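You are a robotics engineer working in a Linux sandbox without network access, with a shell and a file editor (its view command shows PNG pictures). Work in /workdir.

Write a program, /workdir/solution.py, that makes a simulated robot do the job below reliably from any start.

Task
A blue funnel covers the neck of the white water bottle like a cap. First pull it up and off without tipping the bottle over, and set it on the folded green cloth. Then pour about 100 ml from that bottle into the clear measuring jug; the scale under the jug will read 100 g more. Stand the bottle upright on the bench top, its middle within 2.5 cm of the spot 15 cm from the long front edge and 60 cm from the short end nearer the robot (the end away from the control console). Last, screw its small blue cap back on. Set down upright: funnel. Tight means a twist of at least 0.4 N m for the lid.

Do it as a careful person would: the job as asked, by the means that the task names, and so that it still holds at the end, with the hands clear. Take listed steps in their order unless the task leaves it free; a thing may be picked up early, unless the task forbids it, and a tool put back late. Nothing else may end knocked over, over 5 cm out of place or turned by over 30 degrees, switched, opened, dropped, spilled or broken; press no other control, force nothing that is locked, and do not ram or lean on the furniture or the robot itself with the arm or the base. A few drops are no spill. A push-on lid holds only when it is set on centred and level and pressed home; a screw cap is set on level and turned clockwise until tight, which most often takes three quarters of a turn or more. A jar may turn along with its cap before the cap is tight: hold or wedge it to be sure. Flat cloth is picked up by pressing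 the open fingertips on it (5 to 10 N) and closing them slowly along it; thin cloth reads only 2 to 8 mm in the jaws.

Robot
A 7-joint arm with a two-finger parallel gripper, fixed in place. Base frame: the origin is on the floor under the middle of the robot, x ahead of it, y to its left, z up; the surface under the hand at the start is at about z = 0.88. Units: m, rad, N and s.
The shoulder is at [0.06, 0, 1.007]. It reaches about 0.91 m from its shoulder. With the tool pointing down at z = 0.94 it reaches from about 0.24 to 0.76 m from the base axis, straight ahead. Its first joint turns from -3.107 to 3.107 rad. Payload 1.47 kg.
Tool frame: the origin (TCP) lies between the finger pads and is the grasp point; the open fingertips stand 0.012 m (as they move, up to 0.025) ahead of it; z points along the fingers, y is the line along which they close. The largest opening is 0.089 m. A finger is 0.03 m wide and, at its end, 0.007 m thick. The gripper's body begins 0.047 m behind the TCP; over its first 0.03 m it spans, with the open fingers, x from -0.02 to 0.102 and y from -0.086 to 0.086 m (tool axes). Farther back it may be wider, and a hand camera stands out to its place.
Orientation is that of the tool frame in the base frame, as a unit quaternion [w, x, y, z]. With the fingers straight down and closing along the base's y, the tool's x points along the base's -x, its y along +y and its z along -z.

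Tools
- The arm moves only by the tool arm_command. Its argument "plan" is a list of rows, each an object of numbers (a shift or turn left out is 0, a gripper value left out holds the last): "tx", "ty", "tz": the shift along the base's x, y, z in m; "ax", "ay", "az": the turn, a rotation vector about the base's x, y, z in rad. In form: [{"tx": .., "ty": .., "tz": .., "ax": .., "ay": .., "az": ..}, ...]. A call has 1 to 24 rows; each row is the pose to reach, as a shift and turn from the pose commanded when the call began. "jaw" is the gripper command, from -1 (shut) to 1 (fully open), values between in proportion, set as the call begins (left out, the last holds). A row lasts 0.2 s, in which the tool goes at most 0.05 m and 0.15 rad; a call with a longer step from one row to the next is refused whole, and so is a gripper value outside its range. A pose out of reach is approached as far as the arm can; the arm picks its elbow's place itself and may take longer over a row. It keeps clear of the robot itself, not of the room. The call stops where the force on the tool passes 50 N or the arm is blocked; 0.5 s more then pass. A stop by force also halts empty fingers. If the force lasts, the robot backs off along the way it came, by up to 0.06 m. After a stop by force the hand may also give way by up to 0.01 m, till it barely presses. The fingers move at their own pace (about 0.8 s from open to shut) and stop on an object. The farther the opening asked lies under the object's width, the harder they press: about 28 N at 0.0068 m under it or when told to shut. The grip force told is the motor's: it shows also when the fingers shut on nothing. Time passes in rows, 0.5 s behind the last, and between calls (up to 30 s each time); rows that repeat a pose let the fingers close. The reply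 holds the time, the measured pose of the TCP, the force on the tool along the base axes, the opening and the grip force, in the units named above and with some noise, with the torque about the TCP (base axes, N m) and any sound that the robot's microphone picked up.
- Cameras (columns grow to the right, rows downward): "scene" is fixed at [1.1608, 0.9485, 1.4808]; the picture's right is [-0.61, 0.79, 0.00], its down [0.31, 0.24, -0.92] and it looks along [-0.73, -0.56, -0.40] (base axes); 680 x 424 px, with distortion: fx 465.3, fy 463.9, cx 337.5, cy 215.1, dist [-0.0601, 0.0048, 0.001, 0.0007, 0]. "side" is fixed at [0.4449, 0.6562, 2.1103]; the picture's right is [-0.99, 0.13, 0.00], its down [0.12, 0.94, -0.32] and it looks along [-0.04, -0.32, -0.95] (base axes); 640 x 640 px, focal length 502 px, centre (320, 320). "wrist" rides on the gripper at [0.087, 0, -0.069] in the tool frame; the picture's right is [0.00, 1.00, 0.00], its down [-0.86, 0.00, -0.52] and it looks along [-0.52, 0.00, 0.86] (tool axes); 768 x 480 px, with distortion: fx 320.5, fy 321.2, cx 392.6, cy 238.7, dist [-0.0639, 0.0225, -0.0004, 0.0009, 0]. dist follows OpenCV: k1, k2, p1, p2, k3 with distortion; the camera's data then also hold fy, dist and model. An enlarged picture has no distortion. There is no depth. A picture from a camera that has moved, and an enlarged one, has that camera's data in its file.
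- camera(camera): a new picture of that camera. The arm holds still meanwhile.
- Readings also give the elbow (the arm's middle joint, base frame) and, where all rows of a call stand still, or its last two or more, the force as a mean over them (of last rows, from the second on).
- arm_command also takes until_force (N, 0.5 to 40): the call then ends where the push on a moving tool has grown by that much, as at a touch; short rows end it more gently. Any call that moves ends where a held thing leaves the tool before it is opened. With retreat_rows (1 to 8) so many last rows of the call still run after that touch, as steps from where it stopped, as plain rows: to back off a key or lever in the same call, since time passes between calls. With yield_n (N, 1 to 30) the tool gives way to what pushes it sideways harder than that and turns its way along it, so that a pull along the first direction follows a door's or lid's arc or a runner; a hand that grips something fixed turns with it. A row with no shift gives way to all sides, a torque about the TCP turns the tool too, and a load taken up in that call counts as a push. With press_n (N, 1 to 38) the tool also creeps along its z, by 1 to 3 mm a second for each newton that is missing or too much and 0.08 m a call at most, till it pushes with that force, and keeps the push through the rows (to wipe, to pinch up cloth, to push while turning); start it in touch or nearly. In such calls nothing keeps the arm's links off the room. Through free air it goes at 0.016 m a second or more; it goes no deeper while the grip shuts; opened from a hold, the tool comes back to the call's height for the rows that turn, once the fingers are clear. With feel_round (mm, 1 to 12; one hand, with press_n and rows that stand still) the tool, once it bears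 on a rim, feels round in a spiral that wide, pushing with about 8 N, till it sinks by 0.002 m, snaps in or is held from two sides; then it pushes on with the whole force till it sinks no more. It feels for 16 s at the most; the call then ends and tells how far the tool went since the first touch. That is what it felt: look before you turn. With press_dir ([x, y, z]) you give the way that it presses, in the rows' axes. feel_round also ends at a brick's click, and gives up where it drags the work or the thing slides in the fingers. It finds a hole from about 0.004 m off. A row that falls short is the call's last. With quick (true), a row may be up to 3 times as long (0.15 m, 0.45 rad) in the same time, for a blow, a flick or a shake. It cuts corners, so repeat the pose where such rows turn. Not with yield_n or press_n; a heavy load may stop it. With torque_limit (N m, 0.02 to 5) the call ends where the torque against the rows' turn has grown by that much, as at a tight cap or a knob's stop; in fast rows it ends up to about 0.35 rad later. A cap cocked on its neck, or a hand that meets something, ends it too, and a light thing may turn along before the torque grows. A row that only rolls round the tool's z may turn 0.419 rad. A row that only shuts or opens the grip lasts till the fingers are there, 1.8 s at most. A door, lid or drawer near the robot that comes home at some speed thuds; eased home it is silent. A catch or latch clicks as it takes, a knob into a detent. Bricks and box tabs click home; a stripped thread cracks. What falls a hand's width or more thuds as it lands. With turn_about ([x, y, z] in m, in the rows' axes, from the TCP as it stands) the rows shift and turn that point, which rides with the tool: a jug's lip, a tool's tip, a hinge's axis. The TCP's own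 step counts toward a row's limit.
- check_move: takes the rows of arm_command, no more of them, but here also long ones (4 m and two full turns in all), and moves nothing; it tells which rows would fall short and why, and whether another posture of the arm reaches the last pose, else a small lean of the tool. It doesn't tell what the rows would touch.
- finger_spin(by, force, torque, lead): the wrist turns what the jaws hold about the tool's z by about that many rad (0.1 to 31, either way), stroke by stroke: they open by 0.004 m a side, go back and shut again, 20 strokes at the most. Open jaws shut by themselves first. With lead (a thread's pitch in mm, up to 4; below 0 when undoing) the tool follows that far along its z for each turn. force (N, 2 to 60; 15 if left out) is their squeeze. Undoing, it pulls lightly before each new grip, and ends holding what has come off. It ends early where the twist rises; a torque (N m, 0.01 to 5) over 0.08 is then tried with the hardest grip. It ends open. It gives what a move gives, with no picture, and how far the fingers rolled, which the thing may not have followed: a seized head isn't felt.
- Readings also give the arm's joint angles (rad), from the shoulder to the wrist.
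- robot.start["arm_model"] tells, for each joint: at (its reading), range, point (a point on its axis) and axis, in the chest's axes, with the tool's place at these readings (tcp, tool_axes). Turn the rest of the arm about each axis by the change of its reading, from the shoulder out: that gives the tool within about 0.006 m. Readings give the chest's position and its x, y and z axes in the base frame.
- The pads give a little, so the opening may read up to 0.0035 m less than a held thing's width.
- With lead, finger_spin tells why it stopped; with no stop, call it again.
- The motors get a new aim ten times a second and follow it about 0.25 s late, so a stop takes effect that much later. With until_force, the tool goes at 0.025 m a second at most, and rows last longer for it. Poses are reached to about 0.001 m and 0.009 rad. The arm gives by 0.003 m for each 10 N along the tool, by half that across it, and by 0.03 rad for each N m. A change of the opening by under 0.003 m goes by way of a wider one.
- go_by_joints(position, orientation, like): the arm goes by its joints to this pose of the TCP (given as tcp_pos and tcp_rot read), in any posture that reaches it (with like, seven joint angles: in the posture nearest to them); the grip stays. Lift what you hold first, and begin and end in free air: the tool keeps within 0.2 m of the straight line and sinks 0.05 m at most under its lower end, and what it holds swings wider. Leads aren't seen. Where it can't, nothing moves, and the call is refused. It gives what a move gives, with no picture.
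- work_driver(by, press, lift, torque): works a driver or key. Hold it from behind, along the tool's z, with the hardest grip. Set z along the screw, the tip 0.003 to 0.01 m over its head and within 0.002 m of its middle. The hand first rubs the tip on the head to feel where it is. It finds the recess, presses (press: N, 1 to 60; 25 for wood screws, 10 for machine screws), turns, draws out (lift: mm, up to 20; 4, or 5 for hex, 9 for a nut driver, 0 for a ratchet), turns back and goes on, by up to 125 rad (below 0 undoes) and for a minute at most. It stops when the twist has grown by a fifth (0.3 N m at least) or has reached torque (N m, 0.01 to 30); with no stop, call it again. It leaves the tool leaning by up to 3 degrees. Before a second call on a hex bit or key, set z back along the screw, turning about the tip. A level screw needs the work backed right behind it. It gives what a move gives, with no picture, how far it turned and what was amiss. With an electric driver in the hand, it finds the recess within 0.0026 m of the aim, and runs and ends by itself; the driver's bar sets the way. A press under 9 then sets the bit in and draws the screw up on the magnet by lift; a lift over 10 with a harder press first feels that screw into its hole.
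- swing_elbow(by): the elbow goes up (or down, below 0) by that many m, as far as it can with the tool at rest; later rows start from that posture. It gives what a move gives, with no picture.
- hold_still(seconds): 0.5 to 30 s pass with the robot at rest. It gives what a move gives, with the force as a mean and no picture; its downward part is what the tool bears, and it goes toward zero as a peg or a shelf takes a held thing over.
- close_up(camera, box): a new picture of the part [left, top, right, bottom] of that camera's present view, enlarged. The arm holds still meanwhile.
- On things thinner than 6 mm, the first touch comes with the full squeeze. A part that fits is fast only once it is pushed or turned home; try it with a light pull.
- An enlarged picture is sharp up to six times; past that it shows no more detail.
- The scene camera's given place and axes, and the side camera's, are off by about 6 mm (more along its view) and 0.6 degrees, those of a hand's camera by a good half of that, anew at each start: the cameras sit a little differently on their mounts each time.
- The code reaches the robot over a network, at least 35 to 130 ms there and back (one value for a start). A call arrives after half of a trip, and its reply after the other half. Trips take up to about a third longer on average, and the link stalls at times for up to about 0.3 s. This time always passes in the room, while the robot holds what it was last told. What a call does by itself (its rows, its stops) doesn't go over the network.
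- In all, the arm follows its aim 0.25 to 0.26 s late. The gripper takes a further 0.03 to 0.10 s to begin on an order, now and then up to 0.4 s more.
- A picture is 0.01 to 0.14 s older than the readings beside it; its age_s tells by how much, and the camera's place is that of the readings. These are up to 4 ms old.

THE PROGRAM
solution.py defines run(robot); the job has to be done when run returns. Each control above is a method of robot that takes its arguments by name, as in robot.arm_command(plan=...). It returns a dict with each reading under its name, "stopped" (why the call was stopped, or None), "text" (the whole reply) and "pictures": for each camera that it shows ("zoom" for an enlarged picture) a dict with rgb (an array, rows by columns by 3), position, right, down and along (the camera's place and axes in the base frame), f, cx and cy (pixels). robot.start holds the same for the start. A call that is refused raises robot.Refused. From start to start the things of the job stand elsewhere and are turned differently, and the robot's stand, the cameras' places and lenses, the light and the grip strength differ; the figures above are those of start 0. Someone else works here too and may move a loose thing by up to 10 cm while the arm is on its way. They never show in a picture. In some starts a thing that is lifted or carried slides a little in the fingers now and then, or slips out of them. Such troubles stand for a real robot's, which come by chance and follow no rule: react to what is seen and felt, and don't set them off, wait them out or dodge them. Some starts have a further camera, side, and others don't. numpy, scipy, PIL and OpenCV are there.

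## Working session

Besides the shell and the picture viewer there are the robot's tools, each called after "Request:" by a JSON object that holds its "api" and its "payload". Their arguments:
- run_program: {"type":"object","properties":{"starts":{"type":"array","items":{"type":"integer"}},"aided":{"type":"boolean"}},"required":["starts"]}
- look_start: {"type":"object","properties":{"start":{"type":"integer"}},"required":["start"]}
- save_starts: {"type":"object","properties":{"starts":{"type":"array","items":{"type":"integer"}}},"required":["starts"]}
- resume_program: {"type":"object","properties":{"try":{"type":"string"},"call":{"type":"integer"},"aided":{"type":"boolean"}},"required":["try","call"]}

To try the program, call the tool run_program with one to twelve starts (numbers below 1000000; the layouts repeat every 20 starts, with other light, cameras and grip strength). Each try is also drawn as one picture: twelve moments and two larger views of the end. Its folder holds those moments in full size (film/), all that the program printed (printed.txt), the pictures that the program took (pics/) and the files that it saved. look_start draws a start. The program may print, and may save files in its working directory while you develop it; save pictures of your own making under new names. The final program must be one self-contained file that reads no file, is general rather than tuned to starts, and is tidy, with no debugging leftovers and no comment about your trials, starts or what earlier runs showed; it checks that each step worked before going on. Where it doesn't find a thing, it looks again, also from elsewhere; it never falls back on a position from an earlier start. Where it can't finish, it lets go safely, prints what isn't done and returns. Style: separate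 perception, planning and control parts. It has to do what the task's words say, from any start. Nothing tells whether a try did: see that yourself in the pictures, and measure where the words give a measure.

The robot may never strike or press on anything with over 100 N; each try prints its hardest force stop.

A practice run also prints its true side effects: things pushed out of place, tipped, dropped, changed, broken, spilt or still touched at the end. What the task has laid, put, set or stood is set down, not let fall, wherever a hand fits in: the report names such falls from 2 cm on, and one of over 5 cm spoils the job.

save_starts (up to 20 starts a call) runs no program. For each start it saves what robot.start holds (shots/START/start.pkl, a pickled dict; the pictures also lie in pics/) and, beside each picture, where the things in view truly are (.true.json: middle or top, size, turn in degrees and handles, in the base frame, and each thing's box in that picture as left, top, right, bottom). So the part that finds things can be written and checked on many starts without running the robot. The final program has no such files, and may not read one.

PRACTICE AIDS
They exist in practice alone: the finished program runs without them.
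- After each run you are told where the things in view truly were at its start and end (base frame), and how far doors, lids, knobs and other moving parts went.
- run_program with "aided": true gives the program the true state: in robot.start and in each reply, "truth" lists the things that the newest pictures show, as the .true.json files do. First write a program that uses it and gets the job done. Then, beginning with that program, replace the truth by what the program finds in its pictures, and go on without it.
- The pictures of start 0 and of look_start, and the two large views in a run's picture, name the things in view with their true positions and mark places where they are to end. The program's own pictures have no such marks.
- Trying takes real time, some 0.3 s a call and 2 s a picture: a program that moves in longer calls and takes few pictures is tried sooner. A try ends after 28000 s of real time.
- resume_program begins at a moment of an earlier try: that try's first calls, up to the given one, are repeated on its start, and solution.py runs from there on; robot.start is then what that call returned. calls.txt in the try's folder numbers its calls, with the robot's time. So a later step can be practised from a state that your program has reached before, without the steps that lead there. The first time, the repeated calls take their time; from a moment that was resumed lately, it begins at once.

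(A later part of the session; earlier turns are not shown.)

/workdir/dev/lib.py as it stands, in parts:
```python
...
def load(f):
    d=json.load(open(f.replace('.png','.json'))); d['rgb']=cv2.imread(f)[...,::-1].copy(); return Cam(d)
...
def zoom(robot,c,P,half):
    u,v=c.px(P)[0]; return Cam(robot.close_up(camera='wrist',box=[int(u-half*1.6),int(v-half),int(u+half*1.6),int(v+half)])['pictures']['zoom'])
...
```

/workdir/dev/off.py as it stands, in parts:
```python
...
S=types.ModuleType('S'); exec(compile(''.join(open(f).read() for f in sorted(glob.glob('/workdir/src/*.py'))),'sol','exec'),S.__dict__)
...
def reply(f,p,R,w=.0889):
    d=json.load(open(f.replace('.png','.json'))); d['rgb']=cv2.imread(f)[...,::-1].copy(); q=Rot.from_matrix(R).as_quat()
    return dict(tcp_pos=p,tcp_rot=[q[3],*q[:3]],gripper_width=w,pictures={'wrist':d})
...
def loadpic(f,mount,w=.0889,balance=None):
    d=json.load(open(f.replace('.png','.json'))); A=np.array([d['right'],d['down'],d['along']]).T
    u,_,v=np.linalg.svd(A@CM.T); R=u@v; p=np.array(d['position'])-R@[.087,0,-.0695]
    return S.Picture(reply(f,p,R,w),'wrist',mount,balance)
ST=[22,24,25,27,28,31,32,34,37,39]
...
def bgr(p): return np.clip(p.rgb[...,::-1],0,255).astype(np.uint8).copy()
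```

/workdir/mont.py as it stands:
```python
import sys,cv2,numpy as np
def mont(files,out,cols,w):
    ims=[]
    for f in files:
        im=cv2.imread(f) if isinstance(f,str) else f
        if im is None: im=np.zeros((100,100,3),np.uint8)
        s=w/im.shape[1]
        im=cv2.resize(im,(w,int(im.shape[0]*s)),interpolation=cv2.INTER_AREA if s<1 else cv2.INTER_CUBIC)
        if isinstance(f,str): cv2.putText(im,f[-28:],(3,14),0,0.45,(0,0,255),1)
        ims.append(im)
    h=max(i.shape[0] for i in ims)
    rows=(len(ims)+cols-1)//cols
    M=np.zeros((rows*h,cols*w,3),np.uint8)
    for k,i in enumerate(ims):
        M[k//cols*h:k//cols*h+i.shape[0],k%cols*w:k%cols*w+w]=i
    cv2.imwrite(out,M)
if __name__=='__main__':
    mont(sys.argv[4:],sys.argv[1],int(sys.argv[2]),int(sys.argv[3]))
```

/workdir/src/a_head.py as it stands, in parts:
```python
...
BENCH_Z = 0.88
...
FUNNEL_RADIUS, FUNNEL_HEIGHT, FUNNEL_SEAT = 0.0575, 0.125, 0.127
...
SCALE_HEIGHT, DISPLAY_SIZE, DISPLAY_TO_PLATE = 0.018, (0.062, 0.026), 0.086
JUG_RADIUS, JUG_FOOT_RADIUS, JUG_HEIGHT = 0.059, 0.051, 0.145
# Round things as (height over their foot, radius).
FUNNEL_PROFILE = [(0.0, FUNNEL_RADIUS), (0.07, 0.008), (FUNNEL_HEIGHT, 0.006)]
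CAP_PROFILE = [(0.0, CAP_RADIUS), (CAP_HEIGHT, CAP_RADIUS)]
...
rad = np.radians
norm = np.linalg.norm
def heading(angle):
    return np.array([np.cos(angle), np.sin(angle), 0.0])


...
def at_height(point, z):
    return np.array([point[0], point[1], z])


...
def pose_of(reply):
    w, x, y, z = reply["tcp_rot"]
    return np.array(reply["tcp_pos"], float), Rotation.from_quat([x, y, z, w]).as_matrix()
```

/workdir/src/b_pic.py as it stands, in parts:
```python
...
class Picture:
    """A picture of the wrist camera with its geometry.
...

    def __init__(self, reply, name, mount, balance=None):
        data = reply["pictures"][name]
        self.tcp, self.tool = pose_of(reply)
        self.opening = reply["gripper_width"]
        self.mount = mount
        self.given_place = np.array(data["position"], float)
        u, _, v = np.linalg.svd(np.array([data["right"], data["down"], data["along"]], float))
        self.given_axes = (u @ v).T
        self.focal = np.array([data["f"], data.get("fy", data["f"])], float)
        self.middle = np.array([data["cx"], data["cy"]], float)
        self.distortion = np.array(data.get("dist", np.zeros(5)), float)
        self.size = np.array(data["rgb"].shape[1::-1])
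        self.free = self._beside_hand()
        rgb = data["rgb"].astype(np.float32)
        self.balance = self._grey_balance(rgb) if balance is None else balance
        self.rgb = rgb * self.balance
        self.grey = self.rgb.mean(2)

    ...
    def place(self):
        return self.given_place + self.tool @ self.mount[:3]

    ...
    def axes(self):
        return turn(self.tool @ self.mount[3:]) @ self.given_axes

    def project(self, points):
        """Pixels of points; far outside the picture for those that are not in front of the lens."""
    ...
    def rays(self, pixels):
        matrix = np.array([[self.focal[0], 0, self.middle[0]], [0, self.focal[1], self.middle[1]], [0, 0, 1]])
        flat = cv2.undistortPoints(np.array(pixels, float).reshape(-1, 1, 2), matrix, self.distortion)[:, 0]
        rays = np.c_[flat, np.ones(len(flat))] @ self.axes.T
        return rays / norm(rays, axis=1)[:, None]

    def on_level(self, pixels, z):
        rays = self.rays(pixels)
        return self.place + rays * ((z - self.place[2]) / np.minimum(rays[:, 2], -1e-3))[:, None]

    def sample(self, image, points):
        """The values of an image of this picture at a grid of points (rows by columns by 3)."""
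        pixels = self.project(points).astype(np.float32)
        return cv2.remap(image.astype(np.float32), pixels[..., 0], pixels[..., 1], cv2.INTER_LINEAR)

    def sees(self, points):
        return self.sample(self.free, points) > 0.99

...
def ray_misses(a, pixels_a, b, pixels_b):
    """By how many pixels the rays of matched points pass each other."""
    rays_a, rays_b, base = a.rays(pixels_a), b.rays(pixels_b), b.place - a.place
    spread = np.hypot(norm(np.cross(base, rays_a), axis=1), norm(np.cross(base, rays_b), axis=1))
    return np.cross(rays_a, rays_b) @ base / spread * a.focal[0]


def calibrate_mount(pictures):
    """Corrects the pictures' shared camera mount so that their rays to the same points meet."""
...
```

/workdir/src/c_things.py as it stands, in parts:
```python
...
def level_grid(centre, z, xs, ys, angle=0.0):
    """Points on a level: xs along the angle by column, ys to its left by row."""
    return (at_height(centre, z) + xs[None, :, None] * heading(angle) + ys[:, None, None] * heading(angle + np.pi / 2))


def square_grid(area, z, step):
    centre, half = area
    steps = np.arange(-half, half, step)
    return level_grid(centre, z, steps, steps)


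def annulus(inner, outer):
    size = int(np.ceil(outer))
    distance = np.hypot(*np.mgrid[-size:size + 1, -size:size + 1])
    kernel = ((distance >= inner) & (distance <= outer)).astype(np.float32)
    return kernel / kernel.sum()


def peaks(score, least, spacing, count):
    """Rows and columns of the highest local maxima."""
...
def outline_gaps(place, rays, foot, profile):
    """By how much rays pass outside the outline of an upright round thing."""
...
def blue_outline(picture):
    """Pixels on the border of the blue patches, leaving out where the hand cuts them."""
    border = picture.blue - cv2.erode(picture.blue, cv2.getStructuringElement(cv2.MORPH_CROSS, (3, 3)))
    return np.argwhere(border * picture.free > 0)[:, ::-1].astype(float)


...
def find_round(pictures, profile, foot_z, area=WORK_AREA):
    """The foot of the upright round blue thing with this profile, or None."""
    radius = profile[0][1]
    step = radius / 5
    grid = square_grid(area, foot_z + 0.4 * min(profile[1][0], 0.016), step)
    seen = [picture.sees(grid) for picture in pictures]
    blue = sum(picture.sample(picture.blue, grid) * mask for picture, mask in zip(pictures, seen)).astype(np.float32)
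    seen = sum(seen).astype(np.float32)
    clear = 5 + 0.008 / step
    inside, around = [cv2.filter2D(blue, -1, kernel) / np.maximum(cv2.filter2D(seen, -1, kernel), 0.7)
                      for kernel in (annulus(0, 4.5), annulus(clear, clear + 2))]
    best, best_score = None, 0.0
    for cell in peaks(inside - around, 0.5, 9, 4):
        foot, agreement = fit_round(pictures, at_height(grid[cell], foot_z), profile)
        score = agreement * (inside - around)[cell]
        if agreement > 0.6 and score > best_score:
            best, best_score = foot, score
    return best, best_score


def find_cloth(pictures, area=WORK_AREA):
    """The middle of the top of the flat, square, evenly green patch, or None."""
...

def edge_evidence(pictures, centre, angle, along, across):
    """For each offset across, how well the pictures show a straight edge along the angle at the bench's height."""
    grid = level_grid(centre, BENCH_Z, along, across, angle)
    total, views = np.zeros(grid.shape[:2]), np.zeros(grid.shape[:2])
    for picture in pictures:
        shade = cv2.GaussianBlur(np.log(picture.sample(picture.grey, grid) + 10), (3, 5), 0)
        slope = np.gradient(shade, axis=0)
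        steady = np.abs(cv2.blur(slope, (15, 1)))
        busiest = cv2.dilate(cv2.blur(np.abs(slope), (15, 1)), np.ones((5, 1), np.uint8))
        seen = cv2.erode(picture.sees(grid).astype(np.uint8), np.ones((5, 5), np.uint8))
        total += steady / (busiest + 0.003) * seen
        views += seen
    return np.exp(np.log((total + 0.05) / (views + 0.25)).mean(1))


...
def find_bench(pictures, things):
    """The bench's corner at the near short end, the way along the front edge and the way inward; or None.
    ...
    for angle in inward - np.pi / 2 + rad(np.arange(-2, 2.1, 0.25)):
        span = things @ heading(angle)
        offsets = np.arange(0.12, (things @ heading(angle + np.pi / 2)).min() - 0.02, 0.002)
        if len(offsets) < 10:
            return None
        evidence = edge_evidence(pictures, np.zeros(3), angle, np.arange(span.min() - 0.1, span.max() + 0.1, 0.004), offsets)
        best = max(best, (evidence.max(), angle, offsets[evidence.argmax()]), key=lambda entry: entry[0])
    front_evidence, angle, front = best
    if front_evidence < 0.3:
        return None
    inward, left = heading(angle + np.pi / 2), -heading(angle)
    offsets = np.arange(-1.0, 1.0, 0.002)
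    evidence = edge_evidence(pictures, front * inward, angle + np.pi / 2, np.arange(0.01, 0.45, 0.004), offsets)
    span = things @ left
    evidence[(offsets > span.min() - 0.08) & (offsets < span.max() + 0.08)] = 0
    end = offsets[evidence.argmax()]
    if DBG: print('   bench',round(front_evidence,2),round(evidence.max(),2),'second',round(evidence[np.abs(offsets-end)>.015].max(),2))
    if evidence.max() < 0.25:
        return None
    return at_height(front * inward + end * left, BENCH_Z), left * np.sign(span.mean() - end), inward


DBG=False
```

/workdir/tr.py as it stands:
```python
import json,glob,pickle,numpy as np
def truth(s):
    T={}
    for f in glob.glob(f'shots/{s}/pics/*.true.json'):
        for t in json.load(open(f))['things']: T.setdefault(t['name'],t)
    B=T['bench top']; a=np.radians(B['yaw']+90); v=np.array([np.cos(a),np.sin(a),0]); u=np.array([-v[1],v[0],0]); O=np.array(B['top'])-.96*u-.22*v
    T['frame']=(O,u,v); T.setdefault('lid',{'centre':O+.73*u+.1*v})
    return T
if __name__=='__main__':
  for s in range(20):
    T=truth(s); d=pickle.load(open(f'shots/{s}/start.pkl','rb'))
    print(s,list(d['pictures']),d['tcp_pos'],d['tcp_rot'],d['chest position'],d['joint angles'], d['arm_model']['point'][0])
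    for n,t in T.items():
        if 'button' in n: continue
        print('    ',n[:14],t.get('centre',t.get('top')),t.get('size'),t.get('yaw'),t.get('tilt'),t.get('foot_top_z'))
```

Request:
{"api": "run_program", "payload": {"starts": [22,24,25,27,32,34,37,39], "aided": true}}

```text
start 22: the program ran to its end; ended at 33 s after 26 calls; force stops 0; side effects: none; picture: runs/015_start22/film.png
truly, at the start (base frame, m): funnel middle [0.54, 0.227, 1.069], turned 29.0 degrees; folded cleaning cloth middle [0.104, 0.607, 0.89], turned -136.0 degrees; rinse water bottle middle [0.532, 0.222, 0.974], turned 29.0 degrees; measuring jug middle [0.744, 0.017, 0.97], turned -45.0 degrees; bench top top [0.283, 0.566, 0.88], turned -45.0 degrees; lid middle [0.36, 0.318, 0.888], turned -45.0 degrees
truly, at the end (base frame, m): funnel middle [0.54, 0.227, 1.069], turned 29.0 degrees; folded cleaning cloth middle [0.104, 0.607, 0.89], turned -136.0 degrees; rinse water bottle middle [0.532, 0.222, 0.974], turned 29.0 degrees; measuring jug middle [0.744, 0.017, 0.97], turned -45.0 degrees; bench top top [0.283, 0.566, 0.88], turned -45.0 degrees; kitchen scale tare button middle [0.699, -0.085, 0.899], slid to -0.0 (shut 0.0, open 0.002); kitchen scale middle [0.721, 0.014, 0.889], turned -45.0 degrees
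truly, parts that move: kitchen scale tare button slides from 0 (shut) to 2 (open) mm: -0 at the start, -0 to -0 on the way, -0 at the end

start 24: the program ran to its end; ended at 35 s after 26 calls; force stops 0; side effects: none; picture: runs/015_start24/film.png
truly, at the start (base frame, m): funnel middle [0.416, 0.004, 1.069], turned 175.0 degrees; folded cleaning cloth middle [0.591, 0.467, 0.89], turned -100.0 degrees; rinse water bottle middle [0.426, 0.003, 0.974], turned 175.0 degrees; measuring jug middle [0.438, -0.315, 0.97], turned -90.0 degrees; bench top top [0.5, 0.4, 0.88], turned -90.0 degrees; lid middle [0.38, 0.17, 0.888], turned -90.0 degrees; valve body middle [0.655, 0.04, 0.895], turned -73.0 degrees
truly, at the end (base frame, m): funnel middle [0.416, 0.004, 1.069], turned 175.0 degrees; folded cleaning cloth middle [0.591, 0.467, 0.89], turned -100.0 degrees; rinse water bottle middle [0.426, 0.003, 0.974], turned 175.0 degrees; measuring jug middle [0.438, -0.315, 0.97], turned -90.0 degrees; bench top top [0.5, 0.4, 0.88], turned -90.0 degrees; kitchen scale tare button middle [0.334, -0.355, 0.899], slid to -0.0 (shut 0.0, open 0.002); kitchen scale middle [0.42, -0.3, 0.889], turned -90.0 degrees
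truly, parts that move: kitchen scale tare button slides from 0 (shut) to 2 (open) mm: -0 at the start, -0 to -0 on the way, -0 at the end

start 25: the program ran to its end; ended at 34 s after 26 calls; force stops 0; side effects: none; picture: runs/015_start25/film.png
truly, at the start (base frame, m): funnel middle [0.502, 0.037, 1.069], turned 40.0 degrees; folded cleaning cloth middle [0.557, 0.499, 0.89], turned -95.0 degrees; rinse water bottle middle [0.494, 0.031, 0.974], turned 40.0 degrees; measuring jug middle [0.488, -0.365, 0.97], turned -90.0 degrees; bench top top [0.55, 0.35, 0.88], turned -90.0 degrees; lid middle [0.43, 0.12, 0.888], turned -90.0 degrees
truly, at the end (base frame, m): funnel middle [0.502, 0.037, 1.069], turned 40.0 degrees; folded cleaning cloth middle [0.557, 0.499, 0.89], turned -95.0 degrees; rinse water bottle middle [0.494, 0.031, 0.974], turned 40.0 degrees; measuring jug middle [0.488, -0.365, 0.97], turned -90.0 degrees; bench top top [0.55, 0.35, 0.88], turned -90.0 degrees; kitchen scale tare button middle [0.384, -0.405, 0.899], slid to -0.0 (shut 0.0, open 0.002); kitchen scale middle [0.47, -0.35, 0.889], turned -90.0 degrees
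truly, parts that move: kitchen scale tare button slides from 0 (shut) to 2 (open) mm: -0 at the start, -0 to -0 on the way, -0 at the end

start 27: the program ran to its end; ended at 34 s after 26 calls; force stops 0; side effects: none; picture: runs/015_start27/film.png
truly, at the start (base frame, m): funnel middle [0.422, 0.325, 1.069], turned 123.0 degrees; folded cleaning cloth middle [0.152, 0.658, 0.89], turned 9.0 degrees; rinse water bottle middle [0.428, 0.316, 0.974], turned 123.0 degrees; measuring jug middle [0.674, 0.088, 0.97], turned -45.0 degrees; bench top top [0.212, 0.636, 0.88], turned -45.0 degrees; lid middle [0.29, 0.389, 0.888], turned -45.0 degrees
truly, at the end (base frame, m): funnel middle [0.422, 0.325, 1.069], turned 123.0 degrees; folded cleaning cloth middle [0.152, 0.658, 0.89], turned 9.0 degrees; rinse water bottle middle [0.428, 0.316, 0.974], turned 123.0 degrees; measuring jug middle [0.674, 0.088, 0.97], turned -45.0 degrees; bench top top [0.212, 0.636, 0.88], turned -45.0 degrees; kitchen scale tare button middle [0.629, -0.015, 0.899], slid to -0.0 (shut 0.0, open 0.002); kitchen scale middle [0.651, 0.085, 0.889], turned -45.0 degrees
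truly, parts that move: kitchen scale tare button slides from 0 (shut) to 2 (open) mm: -0 at the start, -0 to -0 on the way, -0 at the end

start 32: the program crashed; ended at 29 s after 23 calls; force stops 0; side effects: none; picture: runs/015_start32/film.png
truly, at the start (base frame, m): funnel middle [0.472, -0.295, 1.069], turned 1.0 degrees; folded cleaning cloth middle [0.875, 0.198, 0.89], turned -128.0 degrees; rinse water bottle middle [0.462, -0.295, 0.974], turned 1.0 degrees; measuring jug middle [0.299, -0.461, 0.97], turned -135.0 degrees; bench top top [0.849, 0.0, 0.88], turned -135.0 degrees; kitchen scale tare button middle [0.197, -0.416, 0.899], slid to -0.0 (shut 0.0, open 0.002); kitchen scale middle [0.297, -0.438, 0.889], turned -135.0 degrees
truly, at the end (base frame, m): funnel middle [0.472, -0.295, 1.069], turned 1.0 degrees; folded cleaning cloth middle [0.875, 0.198, 0.89], turned -128.0 degrees; rinse water bottle middle [0.462, -0.295, 0.974], turned 1.0 degrees; measuring jug middle [0.299, -0.461, 0.97], turned -135.0 degrees; bench top top [0.849, 0.0, 0.88], turned -135.0 degrees; kitchen scale tare button middle [0.197, -0.416, 0.899], slid to -0.0 (shut 0.0, open 0.002); kitchen scale middle [0.297, -0.438, 0.889], turned -135.0 degrees
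truly, parts that move: kitchen scale tare button slides from 0 (shut) to 2 (open) mm: -0 at the start, -0 to -0 on the way, -0 at the end
Traceback (most recent call last):
  File "solution.py", line 26, in run
    a.jump(p,R,q); c=shot('jug')
    ~~~~~~^^^^^^^
  File "/workdir/dev/lib.py", line 74, in jump
    return s.take(s.r.go_by_joints(position=[float(x) for x in p],orientation=Rq(R),**k),'jump')
                  ~~~~~~~~~~~~~~~~^^^^^^^^^^^^^^^^^^^^^^^^^^^^^^^^^^^^^^^^^^^^^^^^^^^^^^
Refused: it found no way there; nothing moved

start 34: the program ran to its end; ended at 32 s after 26 calls; force stops 0; side effects: none; picture: runs/015_start34/film.png
truly, at the start (base frame, m): funnel middle [0.469, 0.092, 1.069], turned -22.0 degrees; folded cleaning cloth middle [0.508, 0.659, 0.89], turned -177.0 degrees; rinse water bottle middle [0.46, 0.096, 0.974], turned -22.0 degrees; measuring jug middle [0.488, -0.065, 0.97], turned -90.0 degrees; bench top top [0.55, 0.65, 0.88], turned -90.0 degrees
truly, at the end (base frame, m): funnel middle [0.469, 0.092, 1.069], turned -22.0 degrees; folded cleaning cloth middle [0.508, 0.659, 0.89], turned -177.0 degrees; rinse water bottle middle [0.46, 0.096, 0.974], turned -22.0 degrees; measuring jug middle [0.488, -0.065, 0.97], turned -90.0 degrees; bench top top [0.55, 0.65, 0.88], turned -90.0 degrees; kitchen scale tare button middle [0.384, -0.105, 0.899], slid to -0.0 (shut 0.0, open 0.002); kitchen scale middle [0.47, -0.05, 0.889], turned -90.0 degrees
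truly, parts that move: kitchen scale tare button slides from 0 (shut) to 2 (open) mm: -0 at the start, -0 to -0 on the way, -0 at the end

start 37: the program ran to its end; ended at 33 s after 26 calls; force stops 0; side effects: none; picture: runs/015_start37/film.png
truly, at the start (base frame, m): funnel middle [0.527, 0.134, 1.069], turned 12.0 degrees; folded cleaning cloth middle [0.017, 0.589, 0.89], turned 151.0 degrees; rinse water bottle middle [0.518, 0.132, 0.974], turned 12.0 degrees; measuring jug middle [0.674, 0.017, 0.97], turned -45.0 degrees; bench top top [0.212, 0.566, 0.88], turned -45.0 degrees; lid middle [0.29, 0.318, 0.888], turned -45.0 degrees
truly, at the end (base frame, m): funnel middle [0.527, 0.134, 1.069], turned 12.0 degrees; folded cleaning cloth middle [0.017, 0.589, 0.89], turned 151.0 degrees; rinse water bottle middle [0.518, 0.132, 0.974], turned 12.0 degrees; measuring jug middle [0.674, 0.017, 0.97], turned -45.0 degrees; bench top top [0.212, 0.566, 0.88], turned -45.0 degrees; kitchen scale tare button middle [0.629, -0.085, 0.899], slid to -0.0 (shut 0.0, open 0.002); kitchen scale middle [0.651, 0.014, 0.889], turned -45.0 degrees
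truly, parts that move: kitchen scale tare button slides from 0 (shut) to 2 (open) mm: -0 at the start, -0 to -0 on the way, -0 at the end

start 39: the program ran to its end; ended at 34 s after 26 calls; force stops 0; side effects: none; picture: runs/015_start39/film.png
truly, at the start (base frame, m): funnel middle [0.568, 0.136, 1.069], turned -99.0 degrees; folded cleaning cloth middle [0.532, 0.636, 0.89], turned 50.0 degrees; rinse water bottle middle [0.57, 0.146, 0.974], turned -99.0 degrees; measuring jug middle [0.588, -0.165, 0.97], turned -90.0 degrees; bench top top [0.65, 0.55, 0.88], turned -90.0 degrees; lid middle [0.53, 0.32, 0.888], turned -90.0 degrees
truly, at the end (base frame, m): funnel middle [0.568, 0.136, 1.069], turned -99.0 degrees; folded cleaning cloth middle [0.532, 0.636, 0.89], turned 50.0 degrees; rinse water bottle middle [0.57, 0.146, 0.974], turned -99.0 degrees; measuring jug middle [0.588, -0.165, 0.97], turned -90.0 degrees; bench top top [0.65, 0.55, 0.88], turned -90.0 degrees; kitchen scale tare button middle [0.484, -0.205, 0.899], slid to -0.0 (shut 0.0, open 0.002); kitchen scale middle [0.57, -0.15, 0.889], turned -90.0 degrees
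truly, parts that move: kitchen scale tare button slides from 0 (shut) to 2 (open) mm: -0 at the start, -0 to -0 on the way, -0 at the end
```

```bash
cd /workdir; cat >> dev/off.py <<'E'
ST2=[22,24,25,27,34,37,39]
def data(s):
    L,T=pickle.load(open(f'/workdir/runs/015_start{s}/data.pkl','rb')); m=np.zeros(6); D={}; last=None
    for tag,r in L:
        p=S.Picture(r,'zoom',m,last.balance) if tag=='zoom' else S.Picture(r,'wrist',m)
        last=p; D.setdefault(tag,[]).append(p)
    return D
E
cat > dev/t14.py <<'E'
from off import *
from scipy.optimize import least_squares
for s in ST2:
    D=data(s); P=D['start']+D['survey']+D['roll']; t=time.time(); pairs=S.calibrate_mount(P); T=truth(s%20); t=time.time()-t
    r=np.concatenate([S.ray_misses(*p) for p in pairs])
    c=S.at_height(T['rinse water bottle']['centre'],1.007)
    V=[]
    for p in P:
        o=S.blue_outline(p)
        if len(o):
            r_=p.rays(o); k=np.abs(S.outline_gaps(p.place,r_,c,S.FUNNEL_PROFILE))<.01
            if k.any(): V.append((p.place,r_[k]))
    def f(x): return np.concatenate([S.outline_gaps(pl,r,x[:3],[(0,x[3]),(x[4],x[5]),(.125,x[6])]) for pl,r in V])
    x=least_squares(f,np.r_[c,.0575,.07,.008,.006],loss='cauchy',f_scale=.001,x_scale=.001).x
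    # fingertips
    g=np.max([p.grey for p in P],0); p=P[1]; tips=[]
    for sl in (slice(200,330),slice(460,600)):
        m=(g[250:330,sl]<100); row=np.nonzero(m.sum(1)>4)[0][0]; col=np.nonzero(m[row+2])[0].mean()+sl.start
        d=p.rays([[col,row+250]])[0]@p.tool; o=(p.place-p.tcp)@p.tool; tips+=list((o+d*(.012-o[2])/d[2])[:2]*1000)
    print(s,len(r),r.std().round(2),np.round(P[0].mount*1000,1),np.round((x[:3]-c)*1000,1),x[3:],np.mean(np.abs(f(x))<.002).round(2),np.round(tips,1),round(t,1))
E
python3 dev/t14.py
```

```text
Traceback (most recent call last):
  File "/workdir/dev/t14.py", line 4, in <module>
    D=data(s); P=D['start']+D['survey']+D['roll']; t=time.time(); pairs=S.calibrate_mount(P); T=truth(s%20); t=time.time()-t
  File "/workdir/dev/off.py", line 25, in data
    p=S.Picture(r,'zoom',m,last.balance) if tag=='zoom' else S.Picture(r,'wrist',m)
                                                             ~~~~~~~~~^^^^^^^^^^^^^
  File "sol", line 103, in __init__
  File "sol", line 87, in pose_of
KeyError: 'tcp_rot'
```

```bash
cd /workdir; python3 - <<'E'
import pickle
L,T=pickle.load(open('runs/015_start22/data.pkl','rb'))
for tag,r in (L[1],L[-1]): print(tag,list(r),r['text'][:300]); print({k:v for k,v in list(r['pictures'].values())[0].items() if k!='rgb'})
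print({k:v for k,v in L[-2][1]['pictures']['wrist'].items() if k!='rgb'})
E
```

```text
survey ['stopped', 'text', 'taken', 'truth', 'pictures'] taken
{'position': array([ 0.3224, -0.265 ,  1.4911]), 'right': array([-0.7076, -0.7066, -0.0013]), 'down': array([-0.6859,  0.6873, -0.2393]), 'along': array([ 0.1701, -0.1684, -0.9709]), 'f': 320.5, 'cx': 392.6, 'cy': 238.7, 'fy': 321.2, 'dist': array([-0.0639,  0.0225, -0.0004,  0.0009,  0.    ]), 'model': 'radial', 'age_s': 0.043}
zoom ['stopped', 'text', '5.96 times; it has an f, cx and cy of its own', 'truth', 'pictures'] 5.96 times; it has an f, cx and cy of its own
{'position': array([ 0.5935, -0.0466,  1.3232]), 'right': array([ 0.4548, -0.8906, -0.001 ]), 'down': array([-0.8647, -0.4412, -0.24  ]), 'along': array([ 0.2133,  0.11  , -0.9708]), 'f': 1910.3, 'cx': 249.3, 'cy': 46.4, 'age_s': 0.023}
{'position': array([ 0.5935, -0.0466,  1.3232]), 'right': array([ 0.4548, -0.8907, -0.001 ]), 'down': array([-0.8647, -0.4412, -0.24  ]), 'along': array([ 0.2133,  0.11  , -0.9708]), 'f': 320.5, 'cx': 392.6, 'cy': 238.7, 'fy': 321.2, 'dist': array([-0.0639,  0.0225, -0.0004,  0.0009,  0.    ]), 'model': 'radial', 'age_s': 0.046}
```

```bash
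cd /workdir; python3 - <<'E'
s=open('src/b_pic.py').read()
s=s.replace('''    def __init__(self, reply, name, mount, balance=None):
        data = reply["pictures"][name]
        self.tcp, self.tool = pose_of(reply)
        self.opening = reply["gripper_width"]
''','''    def __init__(self, data, readings, mount, balance=None):
        self.tcp, self.tool = pose_of(readings)
        self.opening = readings["gripper_width"]
''')
open('src/b_pic.py','w').write(s)
s=open('dev/off.py').read()
s=s.replace("return S.Picture(reply(f,p,R,w),'wrist',mount,balance)","r=reply(f,p,R,w); return S.Picture(r['pictures']['wrist'],r,mount,balance)")
s=s[:s.index('def data(s)')]+'''def axes(d):
    u,_,v=np.linalg.svd(np.array([d['right'],d['down'],d['along']]).T); return u@v
def data(s):
    L,T=pickle.load(open(f'/workdir/runs/015_start{s}/data.pkl','rb')); m=np.zeros(6); D={}; last=None
    p0,R0=S.pose_of(L[0][1]); d0=L[0][1]['pictures']['wrist']; Rm=R0.T@axes(d0); tm=R0.T@(d0['position']-p0)
    for tag,r in L:
        d=r['pictures']['zoom' if tag=='zoom' else 'wrist']; R=axes(d)@Rm.T; q=Rot.from_matrix(R).as_quat()
        p=S.Picture(d,dict(tcp_pos=d['position']-R@tm,tcp_rot=[q[3],*q[:3]],gripper_width=.0889),m,last.balance if tag=='zoom' else None)
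        last=p; D.setdefault(tag,[]).append(p)
    return D
'''
open('dev/off.py','w').write(s)
E
python3 dev/t14.py
```

```text
22 271 0.53 [-1.  -1.  -8.9  1.4  5.8 -3.7] [-1.1 -1.1  5. ] [0.057  0.0689 0.0079 0.0044] 0.89 [ 12.7 -50.5  12.8  50.1] 1.6
24 520 0.58 [-5.7 -0.6  7.1  0.9 -4.4  2.6] [ 1.  -1.   8.1] [0.0566 0.0679 0.009  0.004 ] 0.94 [  9.5 -51.5   9.7  50.1] 2.8
25 481 0.53 [-5.2  2.3  0.3  2.3 -0.6 -1.3] [-0.9 -1.   6.7] [0.0569 0.0644 0.0077 0.0044] 0.92 [ 11.6 -52.4  11.6  49.7] 2.3
27 345 0.46 [-1.4 -2.8  1.6  5.5 -0.2  1.3] [1.3 0.8 4.1] [0.0577 0.0687 0.0084 0.0043] 0.88 [ 10.8 -49.2  10.7  51.5] 2.5
34 383 0.6 [-0.5 -2.   0.7 -2.1  1.9 -1.7] [-1.7 -1.5  5.5] [0.0571 0.0642 0.008  0.004 ] 0.92 [ 13.6 -49.7  14.   50.8] 1.6
37 281 0.5 [-6.   0.4  2.   0.5 -0.1  3.2] [ 1.4 -2.   5.4] [0.0571 0.0643 0.0075 0.0046] 0.93 [ 12.2 -50.7  12.2  48.8] 1.2
39 425 0.48 [-5.4  2.1  3.   0.  -3.5  6.6] [ 2.1 -1.1  2.9] [0.0576 0.0694 0.0072 0.0042] 0.94 [ 11.4 -50.5  11.1  50.3] 1.7
```

```bash
cd /workdir; cat > dev/t15.py <<'E'
from off import *
ims=[]
for s in (22,24,25,34,37,39):
    D=data(s); T=truth(s%20); O,u,v=T['frame']; J=O+.26*u+.158*v
    for p,z in zip(D['jug'],D['zoom']):
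        c=p.project(J+S.UP*.1).astype(int); c=np.clip(c,[150,150],[618,330])
        a=bgr(p)[c[1]-150:c[1]+150,c[0]-150:c[0]+150]
        ims.append(np.vstack([a,cv2.resize(bgr(z),(300,188),interpolation=cv2.INTER_AREA)]))
mont(ims,'/workdir/v/a.png',6,270)
E
python3 dev/t15.py; cat dev/ocr0.py; ls runs/005_start0/pics runs/006_start0/pics | grep -c zoom.png
```

```text
from lib import *
def disp(c,D,az=0.):
    ex=-np.cross(Z,hd(az)); ey=hd(az)
    im=ortho(c,np.array(D),ex,ey,(-.036,.036),(-.018,.018),.0004)
    return im
if __name__=='__main__':
    import sys,glob
    sys.path.insert(0,'/workdir'); from mont import mont
    ims=[disp(load(f),[.434,-.1,.898])[...,::-1].copy() for f in sorted(glob.glob(sys.argv[1]+'/pics/*zoom.png')) if abs(json.load(open(f[:-3]+'json'))['position'][0]-1.16)>.01]
    mont([ims[0]]*7+ims[1:],'/workdir/v/a.png',7,150)
51
```

View /workdir/v/a.png

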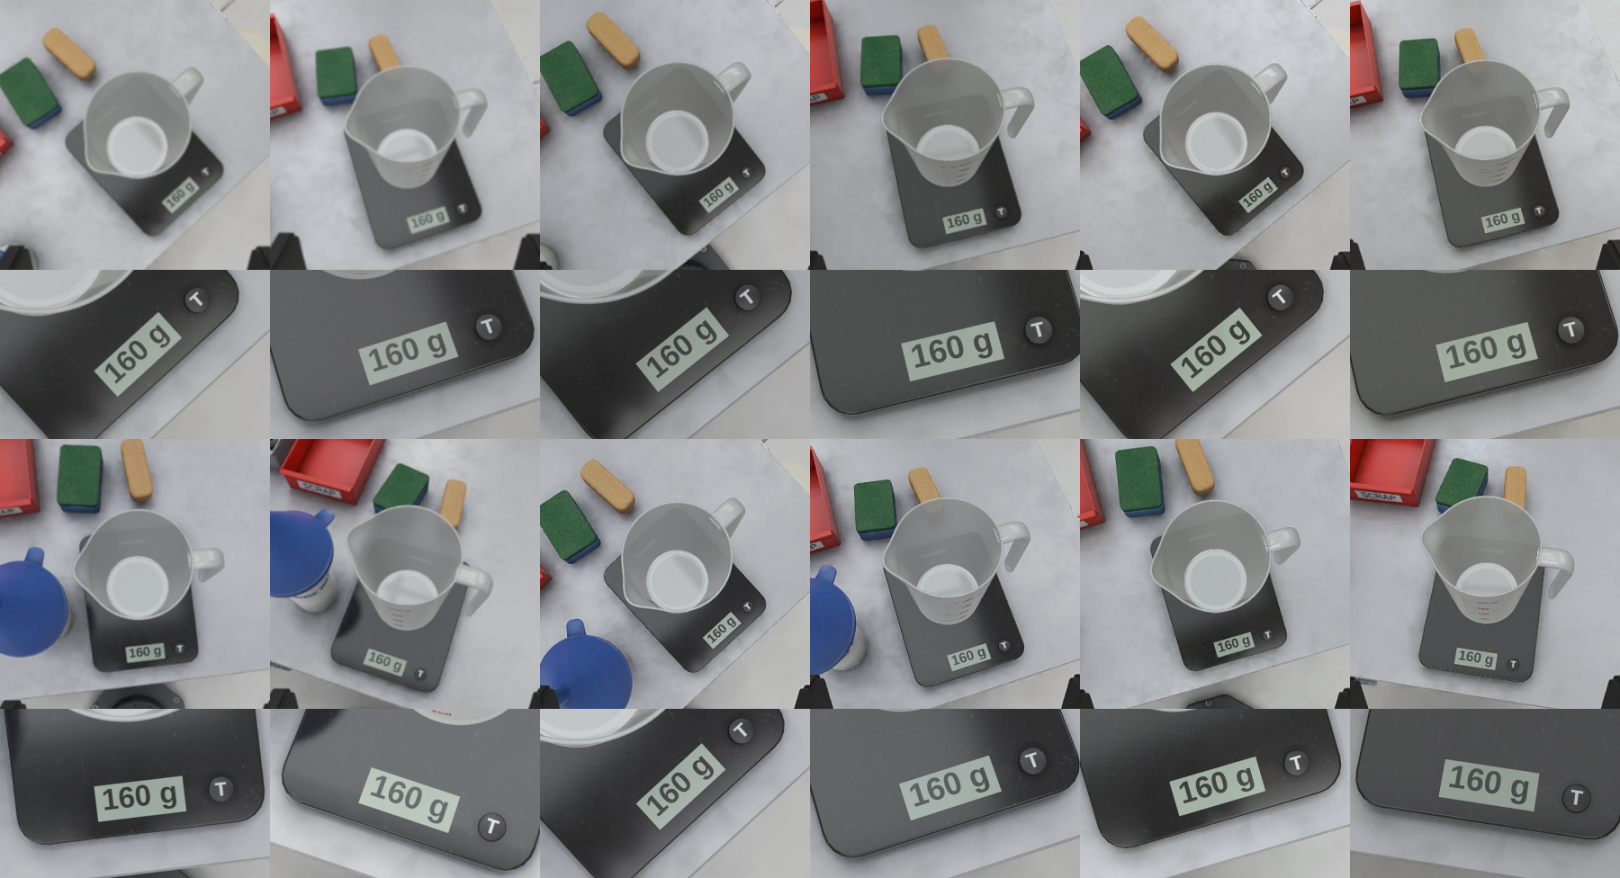

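```bash
cd /workdir; python3 - <<'E'
s=open('src/a_head.py').read()
s=s.replace("[(0.0, FUNNEL_RADIUS), (0.07, 0.008), (FUNNEL_HEIGHT, 0.006)]","[(0.003, FUNNEL_RADIUS), (0.005, FUNNEL_RADIUS), (0.072, 0.008), (FUNNEL_HEIGHT, 0.005)]")
open('src/a_head.py','w').write(s)
s=open('src/c_things.py').read()
s=s.replace("foot_z + 0.4 * min(profile[1][0], 0.016)","foot_z + (profile[0][0] + profile[1][0]) / 2")
s=s.replace('''        shade = cv2.GaussianBlur(np.log(picture.sample(picture.grey, grid) + 10), (3, 5), 0)
        slope = np.gradient(shade, axis=0)
        steady = np.abs(cv2.blur(slope, (15, 1)))
        busiest = cv2.dilate(cv2.blur(np.abs(slope), (15, 1)), np.ones((5, 1), np.uint8))
''','''        shade = np.log(picture.sample(picture.rgb, grid) + 10)
        tones = np.dstack([shade.mean(2), 2 * (shade[..., 2] - shade[..., 0])])
        slope = np.gradient(cv2.GaussianBlur(tones, (3, 5), 0), axis=0)
        steady = norm(cv2.blur(slope, (21, 1)), axis=2)
        busiest = cv2.dilate(cv2.blur(norm(slope, axis=2), (21, 1)), np.ones((5, 1), np.uint8))
''').replace('''        total += steady / (busiest + 0.003) * seen
''','''        total += (steady / (busiest + 0.002)) ** 2 * seen
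''').replace("(total + 0.05) / (views + 0.25)","(total + 0.02) / (views + 0.25)")
s=s.replace("front_evidence < 0.3","front_evidence < 0.1").replace("evidence.max() < 0.25","evidence.max() < 0.1")
s=s.replace('''def edge_evidence(''','''def find_jug(pictures, area):
    """The middle of the jug's rim, found from the circles of its rim and its foot; or None."""
    step, plate_z = 0.002, BENCH_Z + SCALE_HEIGHT
    total = 0.0
    for z, radius in ((plate_z + JUG_HEIGHT, JUG_RADIUS - 0.001), (plate_z + 0.003, JUG_FOOT_RADIUS - 0.001)):
        grid = square_grid((area[0], area[1] + JUG_RADIUS), z, step)
        ring = annulus(radius / step - 1.2, radius / step + 1.2)
        rows, columns = np.indices(ring.shape) - len(ring) // 2
        facing = np.exp(2j * np.arctan2(rows, columns)) * ring
        for picture in pictures:
            gy, gx = np.gradient(cv2.GaussianBlur(picture.sample(picture.grey, grid), (0, 0), 0.7))
            seen = cv2.erode(picture.sees(grid).astype(np.uint8), np.ones((5, 5), np.uint8))
            edge = (gx + 1j * gy) ** 2 / (gx ** 2 + gy ** 2 + 4) * seen
            total = total + cv2.filter2D(edge.real, -1, facing.real) + cv2.filter2D(edge.imag, -1, facing.imag)
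    total = total / (2 * len(pictures))
    cell = np.unravel_index(total.argmax(), total.shape)
    if DBG: print('   jug',round(total[cell],2),[round(total[c],2) for c in peaks(total,0,15,2)[1:]])
    return at_height(grid[cell], plate_z + JUG_HEIGHT) if total[cell] > 0.25 else None


def find_display(pictures):
    """The middle of the scale's display, a pale green oblong on dark ground, and its way of reading; or None."""
    z = BENCH_Z + SCALE_HEIGHT
    best, least_misfit = None, 1.0
    for picture in pictures:
        r, g, b = cv2.split(cv2.GaussianBlur(picture.rgb, (0, 0), 0.7))
        reach = int(0.04 * picture.focal[0] / max(picture.place[2] - z, 0.1)) // 2 * 2 + 1
        brightest = cv2.dilate(cv2.blur(g, (3, 3)), np.ones((reach // 2, reach // 2), np.uint8))
        ground = cv2.morphologyEx(g, cv2.MORPH_OPEN, np.ones((reach, reach), np.uint8))
        lit = (g > (brightest + ground) / 2) & (g > 1.15 * ground) & (picture.free > 0)
        for contour in cv2.findContours(lit.astype(np.uint8), cv2.RETR_LIST, cv2.CHAIN_APPROX_NONE)[0]:
            if len(contour) < 40:
                continue
            hull = cv2.convexHull(contour)
            outline = picture.on_level(hull, z)[:, :2].astype(np.float32)
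            middle, sides, angle = cv2.minAreaRect(outline)
            misfit = max(np.abs(np.sort(sides)[::-1] - DISPLAY_SIZE).max() / 0.007,
                         (1 - cv2.contourArea(outline) / (np.prod(sides) + 1e-9)) / 0.2)
            if misfit < least_misfit:
                inside = (cv2.fillConvexPoly(np.zeros(g.shape, np.uint8), hull, 1) > 0) & lit
                if DBG: print('   disp',np.round(middle,3),round(misfit,2),np.median(((g - np.maximum(r, b)) / (g + 1))[inside]))
                if 0.015 < np.median(((g - np.maximum(r, b)) / (g + 1))[inside]) < 0.2:
                    along = rad(angle if sides[0] > sides[1] else angle + 90)
                    along += np.pi * (heading(along + np.pi / 2)[:2] @ middle < 0)
                    best, least_misfit = (at_height(middle, z), along), misfit
    return best


def display_ink(picture, display):
    """The display's line of digits, straightened and drawn with the pitch of the digit patterns."""
    middle, along = display
    fine = DIGIT_PITCH / 4
    grid = level_grid(middle, middle[2], np.arange(-94, 94) * fine, -np.arange(-36, 28) * fine, along)
    return -cv2.GaussianBlur(picture.sample(picture.grey, grid), (0, 0), 1.5)


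def read_scale(picture):
    """The grams that an enlarged picture of the display shows, or None."""
    display = find_display([picture])
    if display is None:
        return None
    ink = display_ink(picture, display)
    spread = np.zeros((10, 49, 29), np.float32)
    spread[:, ::4, ::4] = [np.reshape([int(c, 16) for c in text], (13, 8)) for text in DIGIT_PATTERNS]
    return None


def edge_evidence(''',1)
s=s.replace("DBG=False","DBG=False\nDIGIT_PITCH=0.00125")
open('src/c_things.py','w').write(s)
E
cat > dev/t13.py <<'E'
from off import *
S.DBG=len(sys.argv)>1
for s in ST2:
    D=data(s); P=D['start']+D['survey']+D['roll']; S.calibrate_mount(P); T=truth(s%20); t=time.time(); O,u,v=T['frame']
    f,fs=S.find_round(P,S.FUNNEL_PROFILE,1.007); c,cs=S.find_round(P,S.CAP_PROFILE,.88); cl=S.find_cloth(P)
    e=lambda x,n: None if x is None else np.round((x[:2]-(T[n]['centre'] if type(n) is str else n)[:2])*1000,1)
    d=S.find_display(P); Dt=O+.26*u+.054*v; Jt=O+.26*u+.158*v
    area=(d[0]+.086*S.heading(d[1]+np.pi/2),.12)
    j=S.find_jug(P,area); j2=S.find_jug(D['jug'][:1],area); j3=S.find_jug(D['jug'][1:],area); dz=[S.find_display([z]) for z in D['zoom']]
    b=S.find_bench(P,[f,c,cl,j])
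    print(s,e(f,'rinse water bottle'),round(fs,2),e(c,'lid'),round(cs,2),e(cl,'folded cleaning cloth'),'goal',e(b[0]+.6*b[1]+.15*b[2],O+.6*u+.15*v),'disp',[(e(x[0],Dt),round(np.degrees(x[1]))) for x in [d]+dz],'jug',e(j,Jt),e(j2,Jt),e(j3,Jt),round(time.time()-t,1))
E
python3 dev/t13.py 1 | grep -v 'cloth?' | cut -c1-260 | awk '!/   disp/ || NR<25'
```

```text
   disp [ 0.661 -0.047] 0.23 0.03453746
   disp [ 0.66  -0.048] 0.23 0.06470131
   disp [ 0.661 -0.049] 0.2 0.051977105
   disp [ 0.661 -0.049] 0.15 0.05393261
   jug 0.57 [np.float32(0.17)]
   jug 0.85 [np.float32(0.23)]
   jug 0.85 [np.float32(0.33)]
   disp [ 0.659 -0.048] 0.25 0.05979339
   disp [ 0.66  -0.048] 0.25 0.041244186
   bench 0.77 0.61 second 0.27
22 [-0.6 -0.9] 0.85 [0.4 0.2] 0.94 [ 0.6 -4.2] goal [ 1.3 -1.7] disp [(array([-0.1, -2.2]), 315), (array([-1.6, -1.5]), 315), (array([-1.1, -2.1]), 315)] jug [-1.5 -0.2] [-3.5 -0.2] [-3.5 -2.2] 6.6
   disp [ 0.336 -0.303] 0.3 0.0474471
   jug 0.33 [np.float32(0.13)]
   jug 0.82 [np.float32(0.28)]
   jug 0.82 [np.float32(0.35)]
   disp [ 0.334 -0.301] 0.25 0.0584343
   disp [ 0.334 -0.302] 0.27 0.058162186
   bench 0.78 0.53 second 0.21
24 [ 1.4 -1.4] 0.9 [ 1.3 -1. ] 1.0 [-2.3 -6.2] goal [ 2. -2.] disp [(array([ 1.7, -2.9]), 270), (array([-0.2, -1.3]), 270), (array([-0. , -1.7]), 270)] jug [0.7 0.2] [-1.3  0.2] [-1.3  0.2] 3.8
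   disp [ 0.781 -0.008] 0.99 -0.02129124
   disp [ 0.384 -0.353] 0.53 0.015268059
   disp [ 0.384 -0.351] 0.26 0.057793118
   jug 0.38 [np.float32(0.13)]
   jug 0.84 [np.float32(0.28)]
   jug 0.84 [np.float32(0.36)]
   bench 0.79 0.51 second 0.23
25 [-0.4 -1.1] 0.88 [-0.7 -1.1] 0.96 [-2.5 -4.9] goal [ 0. -0.] disp [(array([-0.4, -1.4]), 269), (array([-2., -1.]), 270), (array([-2.1, -1.2]), 270)] jug [-1.4 -0.3] [-1.4 -0.3] [-3.4 -0.3] 4.1
   jug 0.69 [np.float32(0.15)]
   jug 0.85 [np.float32(0.21)]
   jug 0.83 [np.float32(0.32)]
   bench 0.63 0.67 second 0.17
27 [1.3 0.9] 0.81 [1.8 1.3] 0.99 [ 4.6 -5.7] goal [4.3 2.2] disp [(array([3. , 0.8]), 314), (array([1.4, 0.6]), 315), (array([1.8, 0.4]), 315)] jug [0.2 2.2] [0.2 0.2] [0.2 0.2] 3.9
   jug 0.46 [np.float32(0.18)]
   jug 0.83 [np.float32(0.29)]
   jug 0.75 [np.float32(0.36)]
   bench 0.71 0.71 second 0.23
34 [-1.6 -1.5] 0.86 [-1.8 -0.7] 1.0 [ -4.7 -11.6] goal [-1.3 -1.9] disp [(array([-1.4, -2.2]), 269), (array([-2.3, -2. ]), 270), (array([-2.2, -2.4]), 270)] jug [-2.5 -0.3] [-4.5 -0.3] [-4.5 -2.3] 4.1
   jug 0.54 [np.float32(0.15)]
   jug 0.82 [np.float32(0.28)]
   jug 0.81 [np.float32(0.34)]
   bench 0.5 0.6 second 0.24
37 [ 1.5 -1.9] 0.86 [ 2.1 -1.4] 1.0 [ 3.2 -4.6] goal [ 3.  -0.3] disp [(array([ 2.4, -1.4]), 315), (array([ 1.3, -1.7]), 315), (array([ 1.6, -1.7]), 315)] jug [ 0.4 -0.9] [ 0.4 -0.9] [ 0.4 -0.9] 3.7
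   jug 0.47 [np.float32(0.16)]
   jug 0.82 [np.float32(0.36)]
   jug 0.76 [np.float32(0.34)]
   bench 0.63 0.67 second 0.25
39 [ 1.7 -1.4] 0.85 [ 1.9 -0.9] 1.0 [ 0.1 -8.7] goal [ 2. -2.] disp [(array([ 1.6, -1.4]), 269), (array([ 0.8, -1.6]), 270), (array([ 1.4, -1.9]), 270)] jug [0.6 0.2] [ 0.6 -1.8] [ 0.6 -1.8] 4.0
```

```bash
cd /workdir; cat > dev/t16.py <<'E'
from off import *
ims=[];I=[]
for run in ('005','006'):
  for f in sorted(glob.glob(f'/workdir/runs/{run}_start0/pics/*zoom.png')):
    if abs(json.load(open(f[:-3]+'json'))['position'][0]-1.16)<.01: continue
    p=loadpic(f,np.zeros(6),.071,np.ones(3,np.float32)); p.free[:]=1
    d=S.find_display([p])
    if d is None: print('none',f); ims.append(cv2.resize(bgr(p),(188,64))); I.append(None); continue
    k=S.display_ink(p,d); I.append(k); im=cv2.cvtColor(cv2.normalize(k,None,0,255,cv2.NORM_MINMAX).astype(np.uint8),cv2.COLOR_GRAY2BGR); cv2.putText(im,str(len(ims)),(0,62),0,.4,(0,0,255)); ims.append(im)
mont(ims,'/workdir/v/a.png',7,188); pickle.dump(I,open('/workdir/v/ink.pkl','wb'))
m=np.mean([k for k in I if k is not None][10:],0); print(np.round(m.mean(0)[::2]-m.min())); print(np.round(m[:,10:120].mean(1)-m.min()))
E
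python3 dev/t16.py
```

```text
none /workdir/runs/005_start0/pics/085_zoom.png
none /workdir/runs/005_start0/pics/088_zoom.png
none /workdir/runs/005_start0/pics/092_zoom.png
none /workdir/runs/005_start0/pics/099_zoom.png
none /workdir/runs/006_start0/pics/129_zoom.png
none /workdir/runs/006_start0/pics/174_zoom.png
none /workdir/runs/006_start0/pics/175_zoom.png
none /workdir/runs/006_start0/pics/177_zoom.png
none /workdir/runs/006_start0/pics/179_zoom.png
none /workdir/runs/006_start0/pics/181_zoom.png
none /workdir/runs/006_start0/pics/184_zoom.png
none /workdir/runs/006_start0/pics/186_zoom.png
none /workdir/runs/006_start0/pics/188_zoom.png
none /workdir/runs/006_start0/pics/189_zoom.png
none /workdir/runs/006_start0/pics/191_zoom.png
none /workdir/runs/006_start0/pics/193_zoom.png
none /workdir/runs/006_start0/pics/195_zoom.png
none /workdir/runs/006_start0/pics/197_zoom.png
none /workdir/runs/006_start0/pics/200_zoom.png
[102.  89.  59.  30.  15.  14.  14.  17.  21.  26.  35.  46.  53.  58.  60.  59.  58.  58.  59.  60.  61.  60.  55.  46.  36.  27.  22.  25.  33.  44.  54.  57.  57.  54.  49.  48.  51.  56.  60.
  61.  56.  45.  34.  27.  24.  28.  37.  46.  49.  49.  47.  43.  43.  46.  50.  53.  55.  53.  45.  35.  25.  16.  12.  13.  18.  23.  27.  32.  37.  43.  52.  64.  79.  95. 107. 114. 118. 119.
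 121. 123. 128. 135. 142. 149. 155. 156. 156. 158. 162. 164. 166. 168. 169. 170.]
[ 9.  9.  9. 10. 10. 13. 21. 33. 46. 58. 67. 72. 74. 73. 69. 65. 61. 58. 55. 51. 48. 46. 46. 48. 50. 53. 55. 56. 57. 57. 57. 56. 54. 53. 51. 51. 51. 52. 53. 53. 54. 54. 55. 59. 67. 76. 84. 86. 85.
 79. 68. 51. 32. 19. 12. 10.  9.  9.  8.  8.  8.  8.  8.  8.]
```

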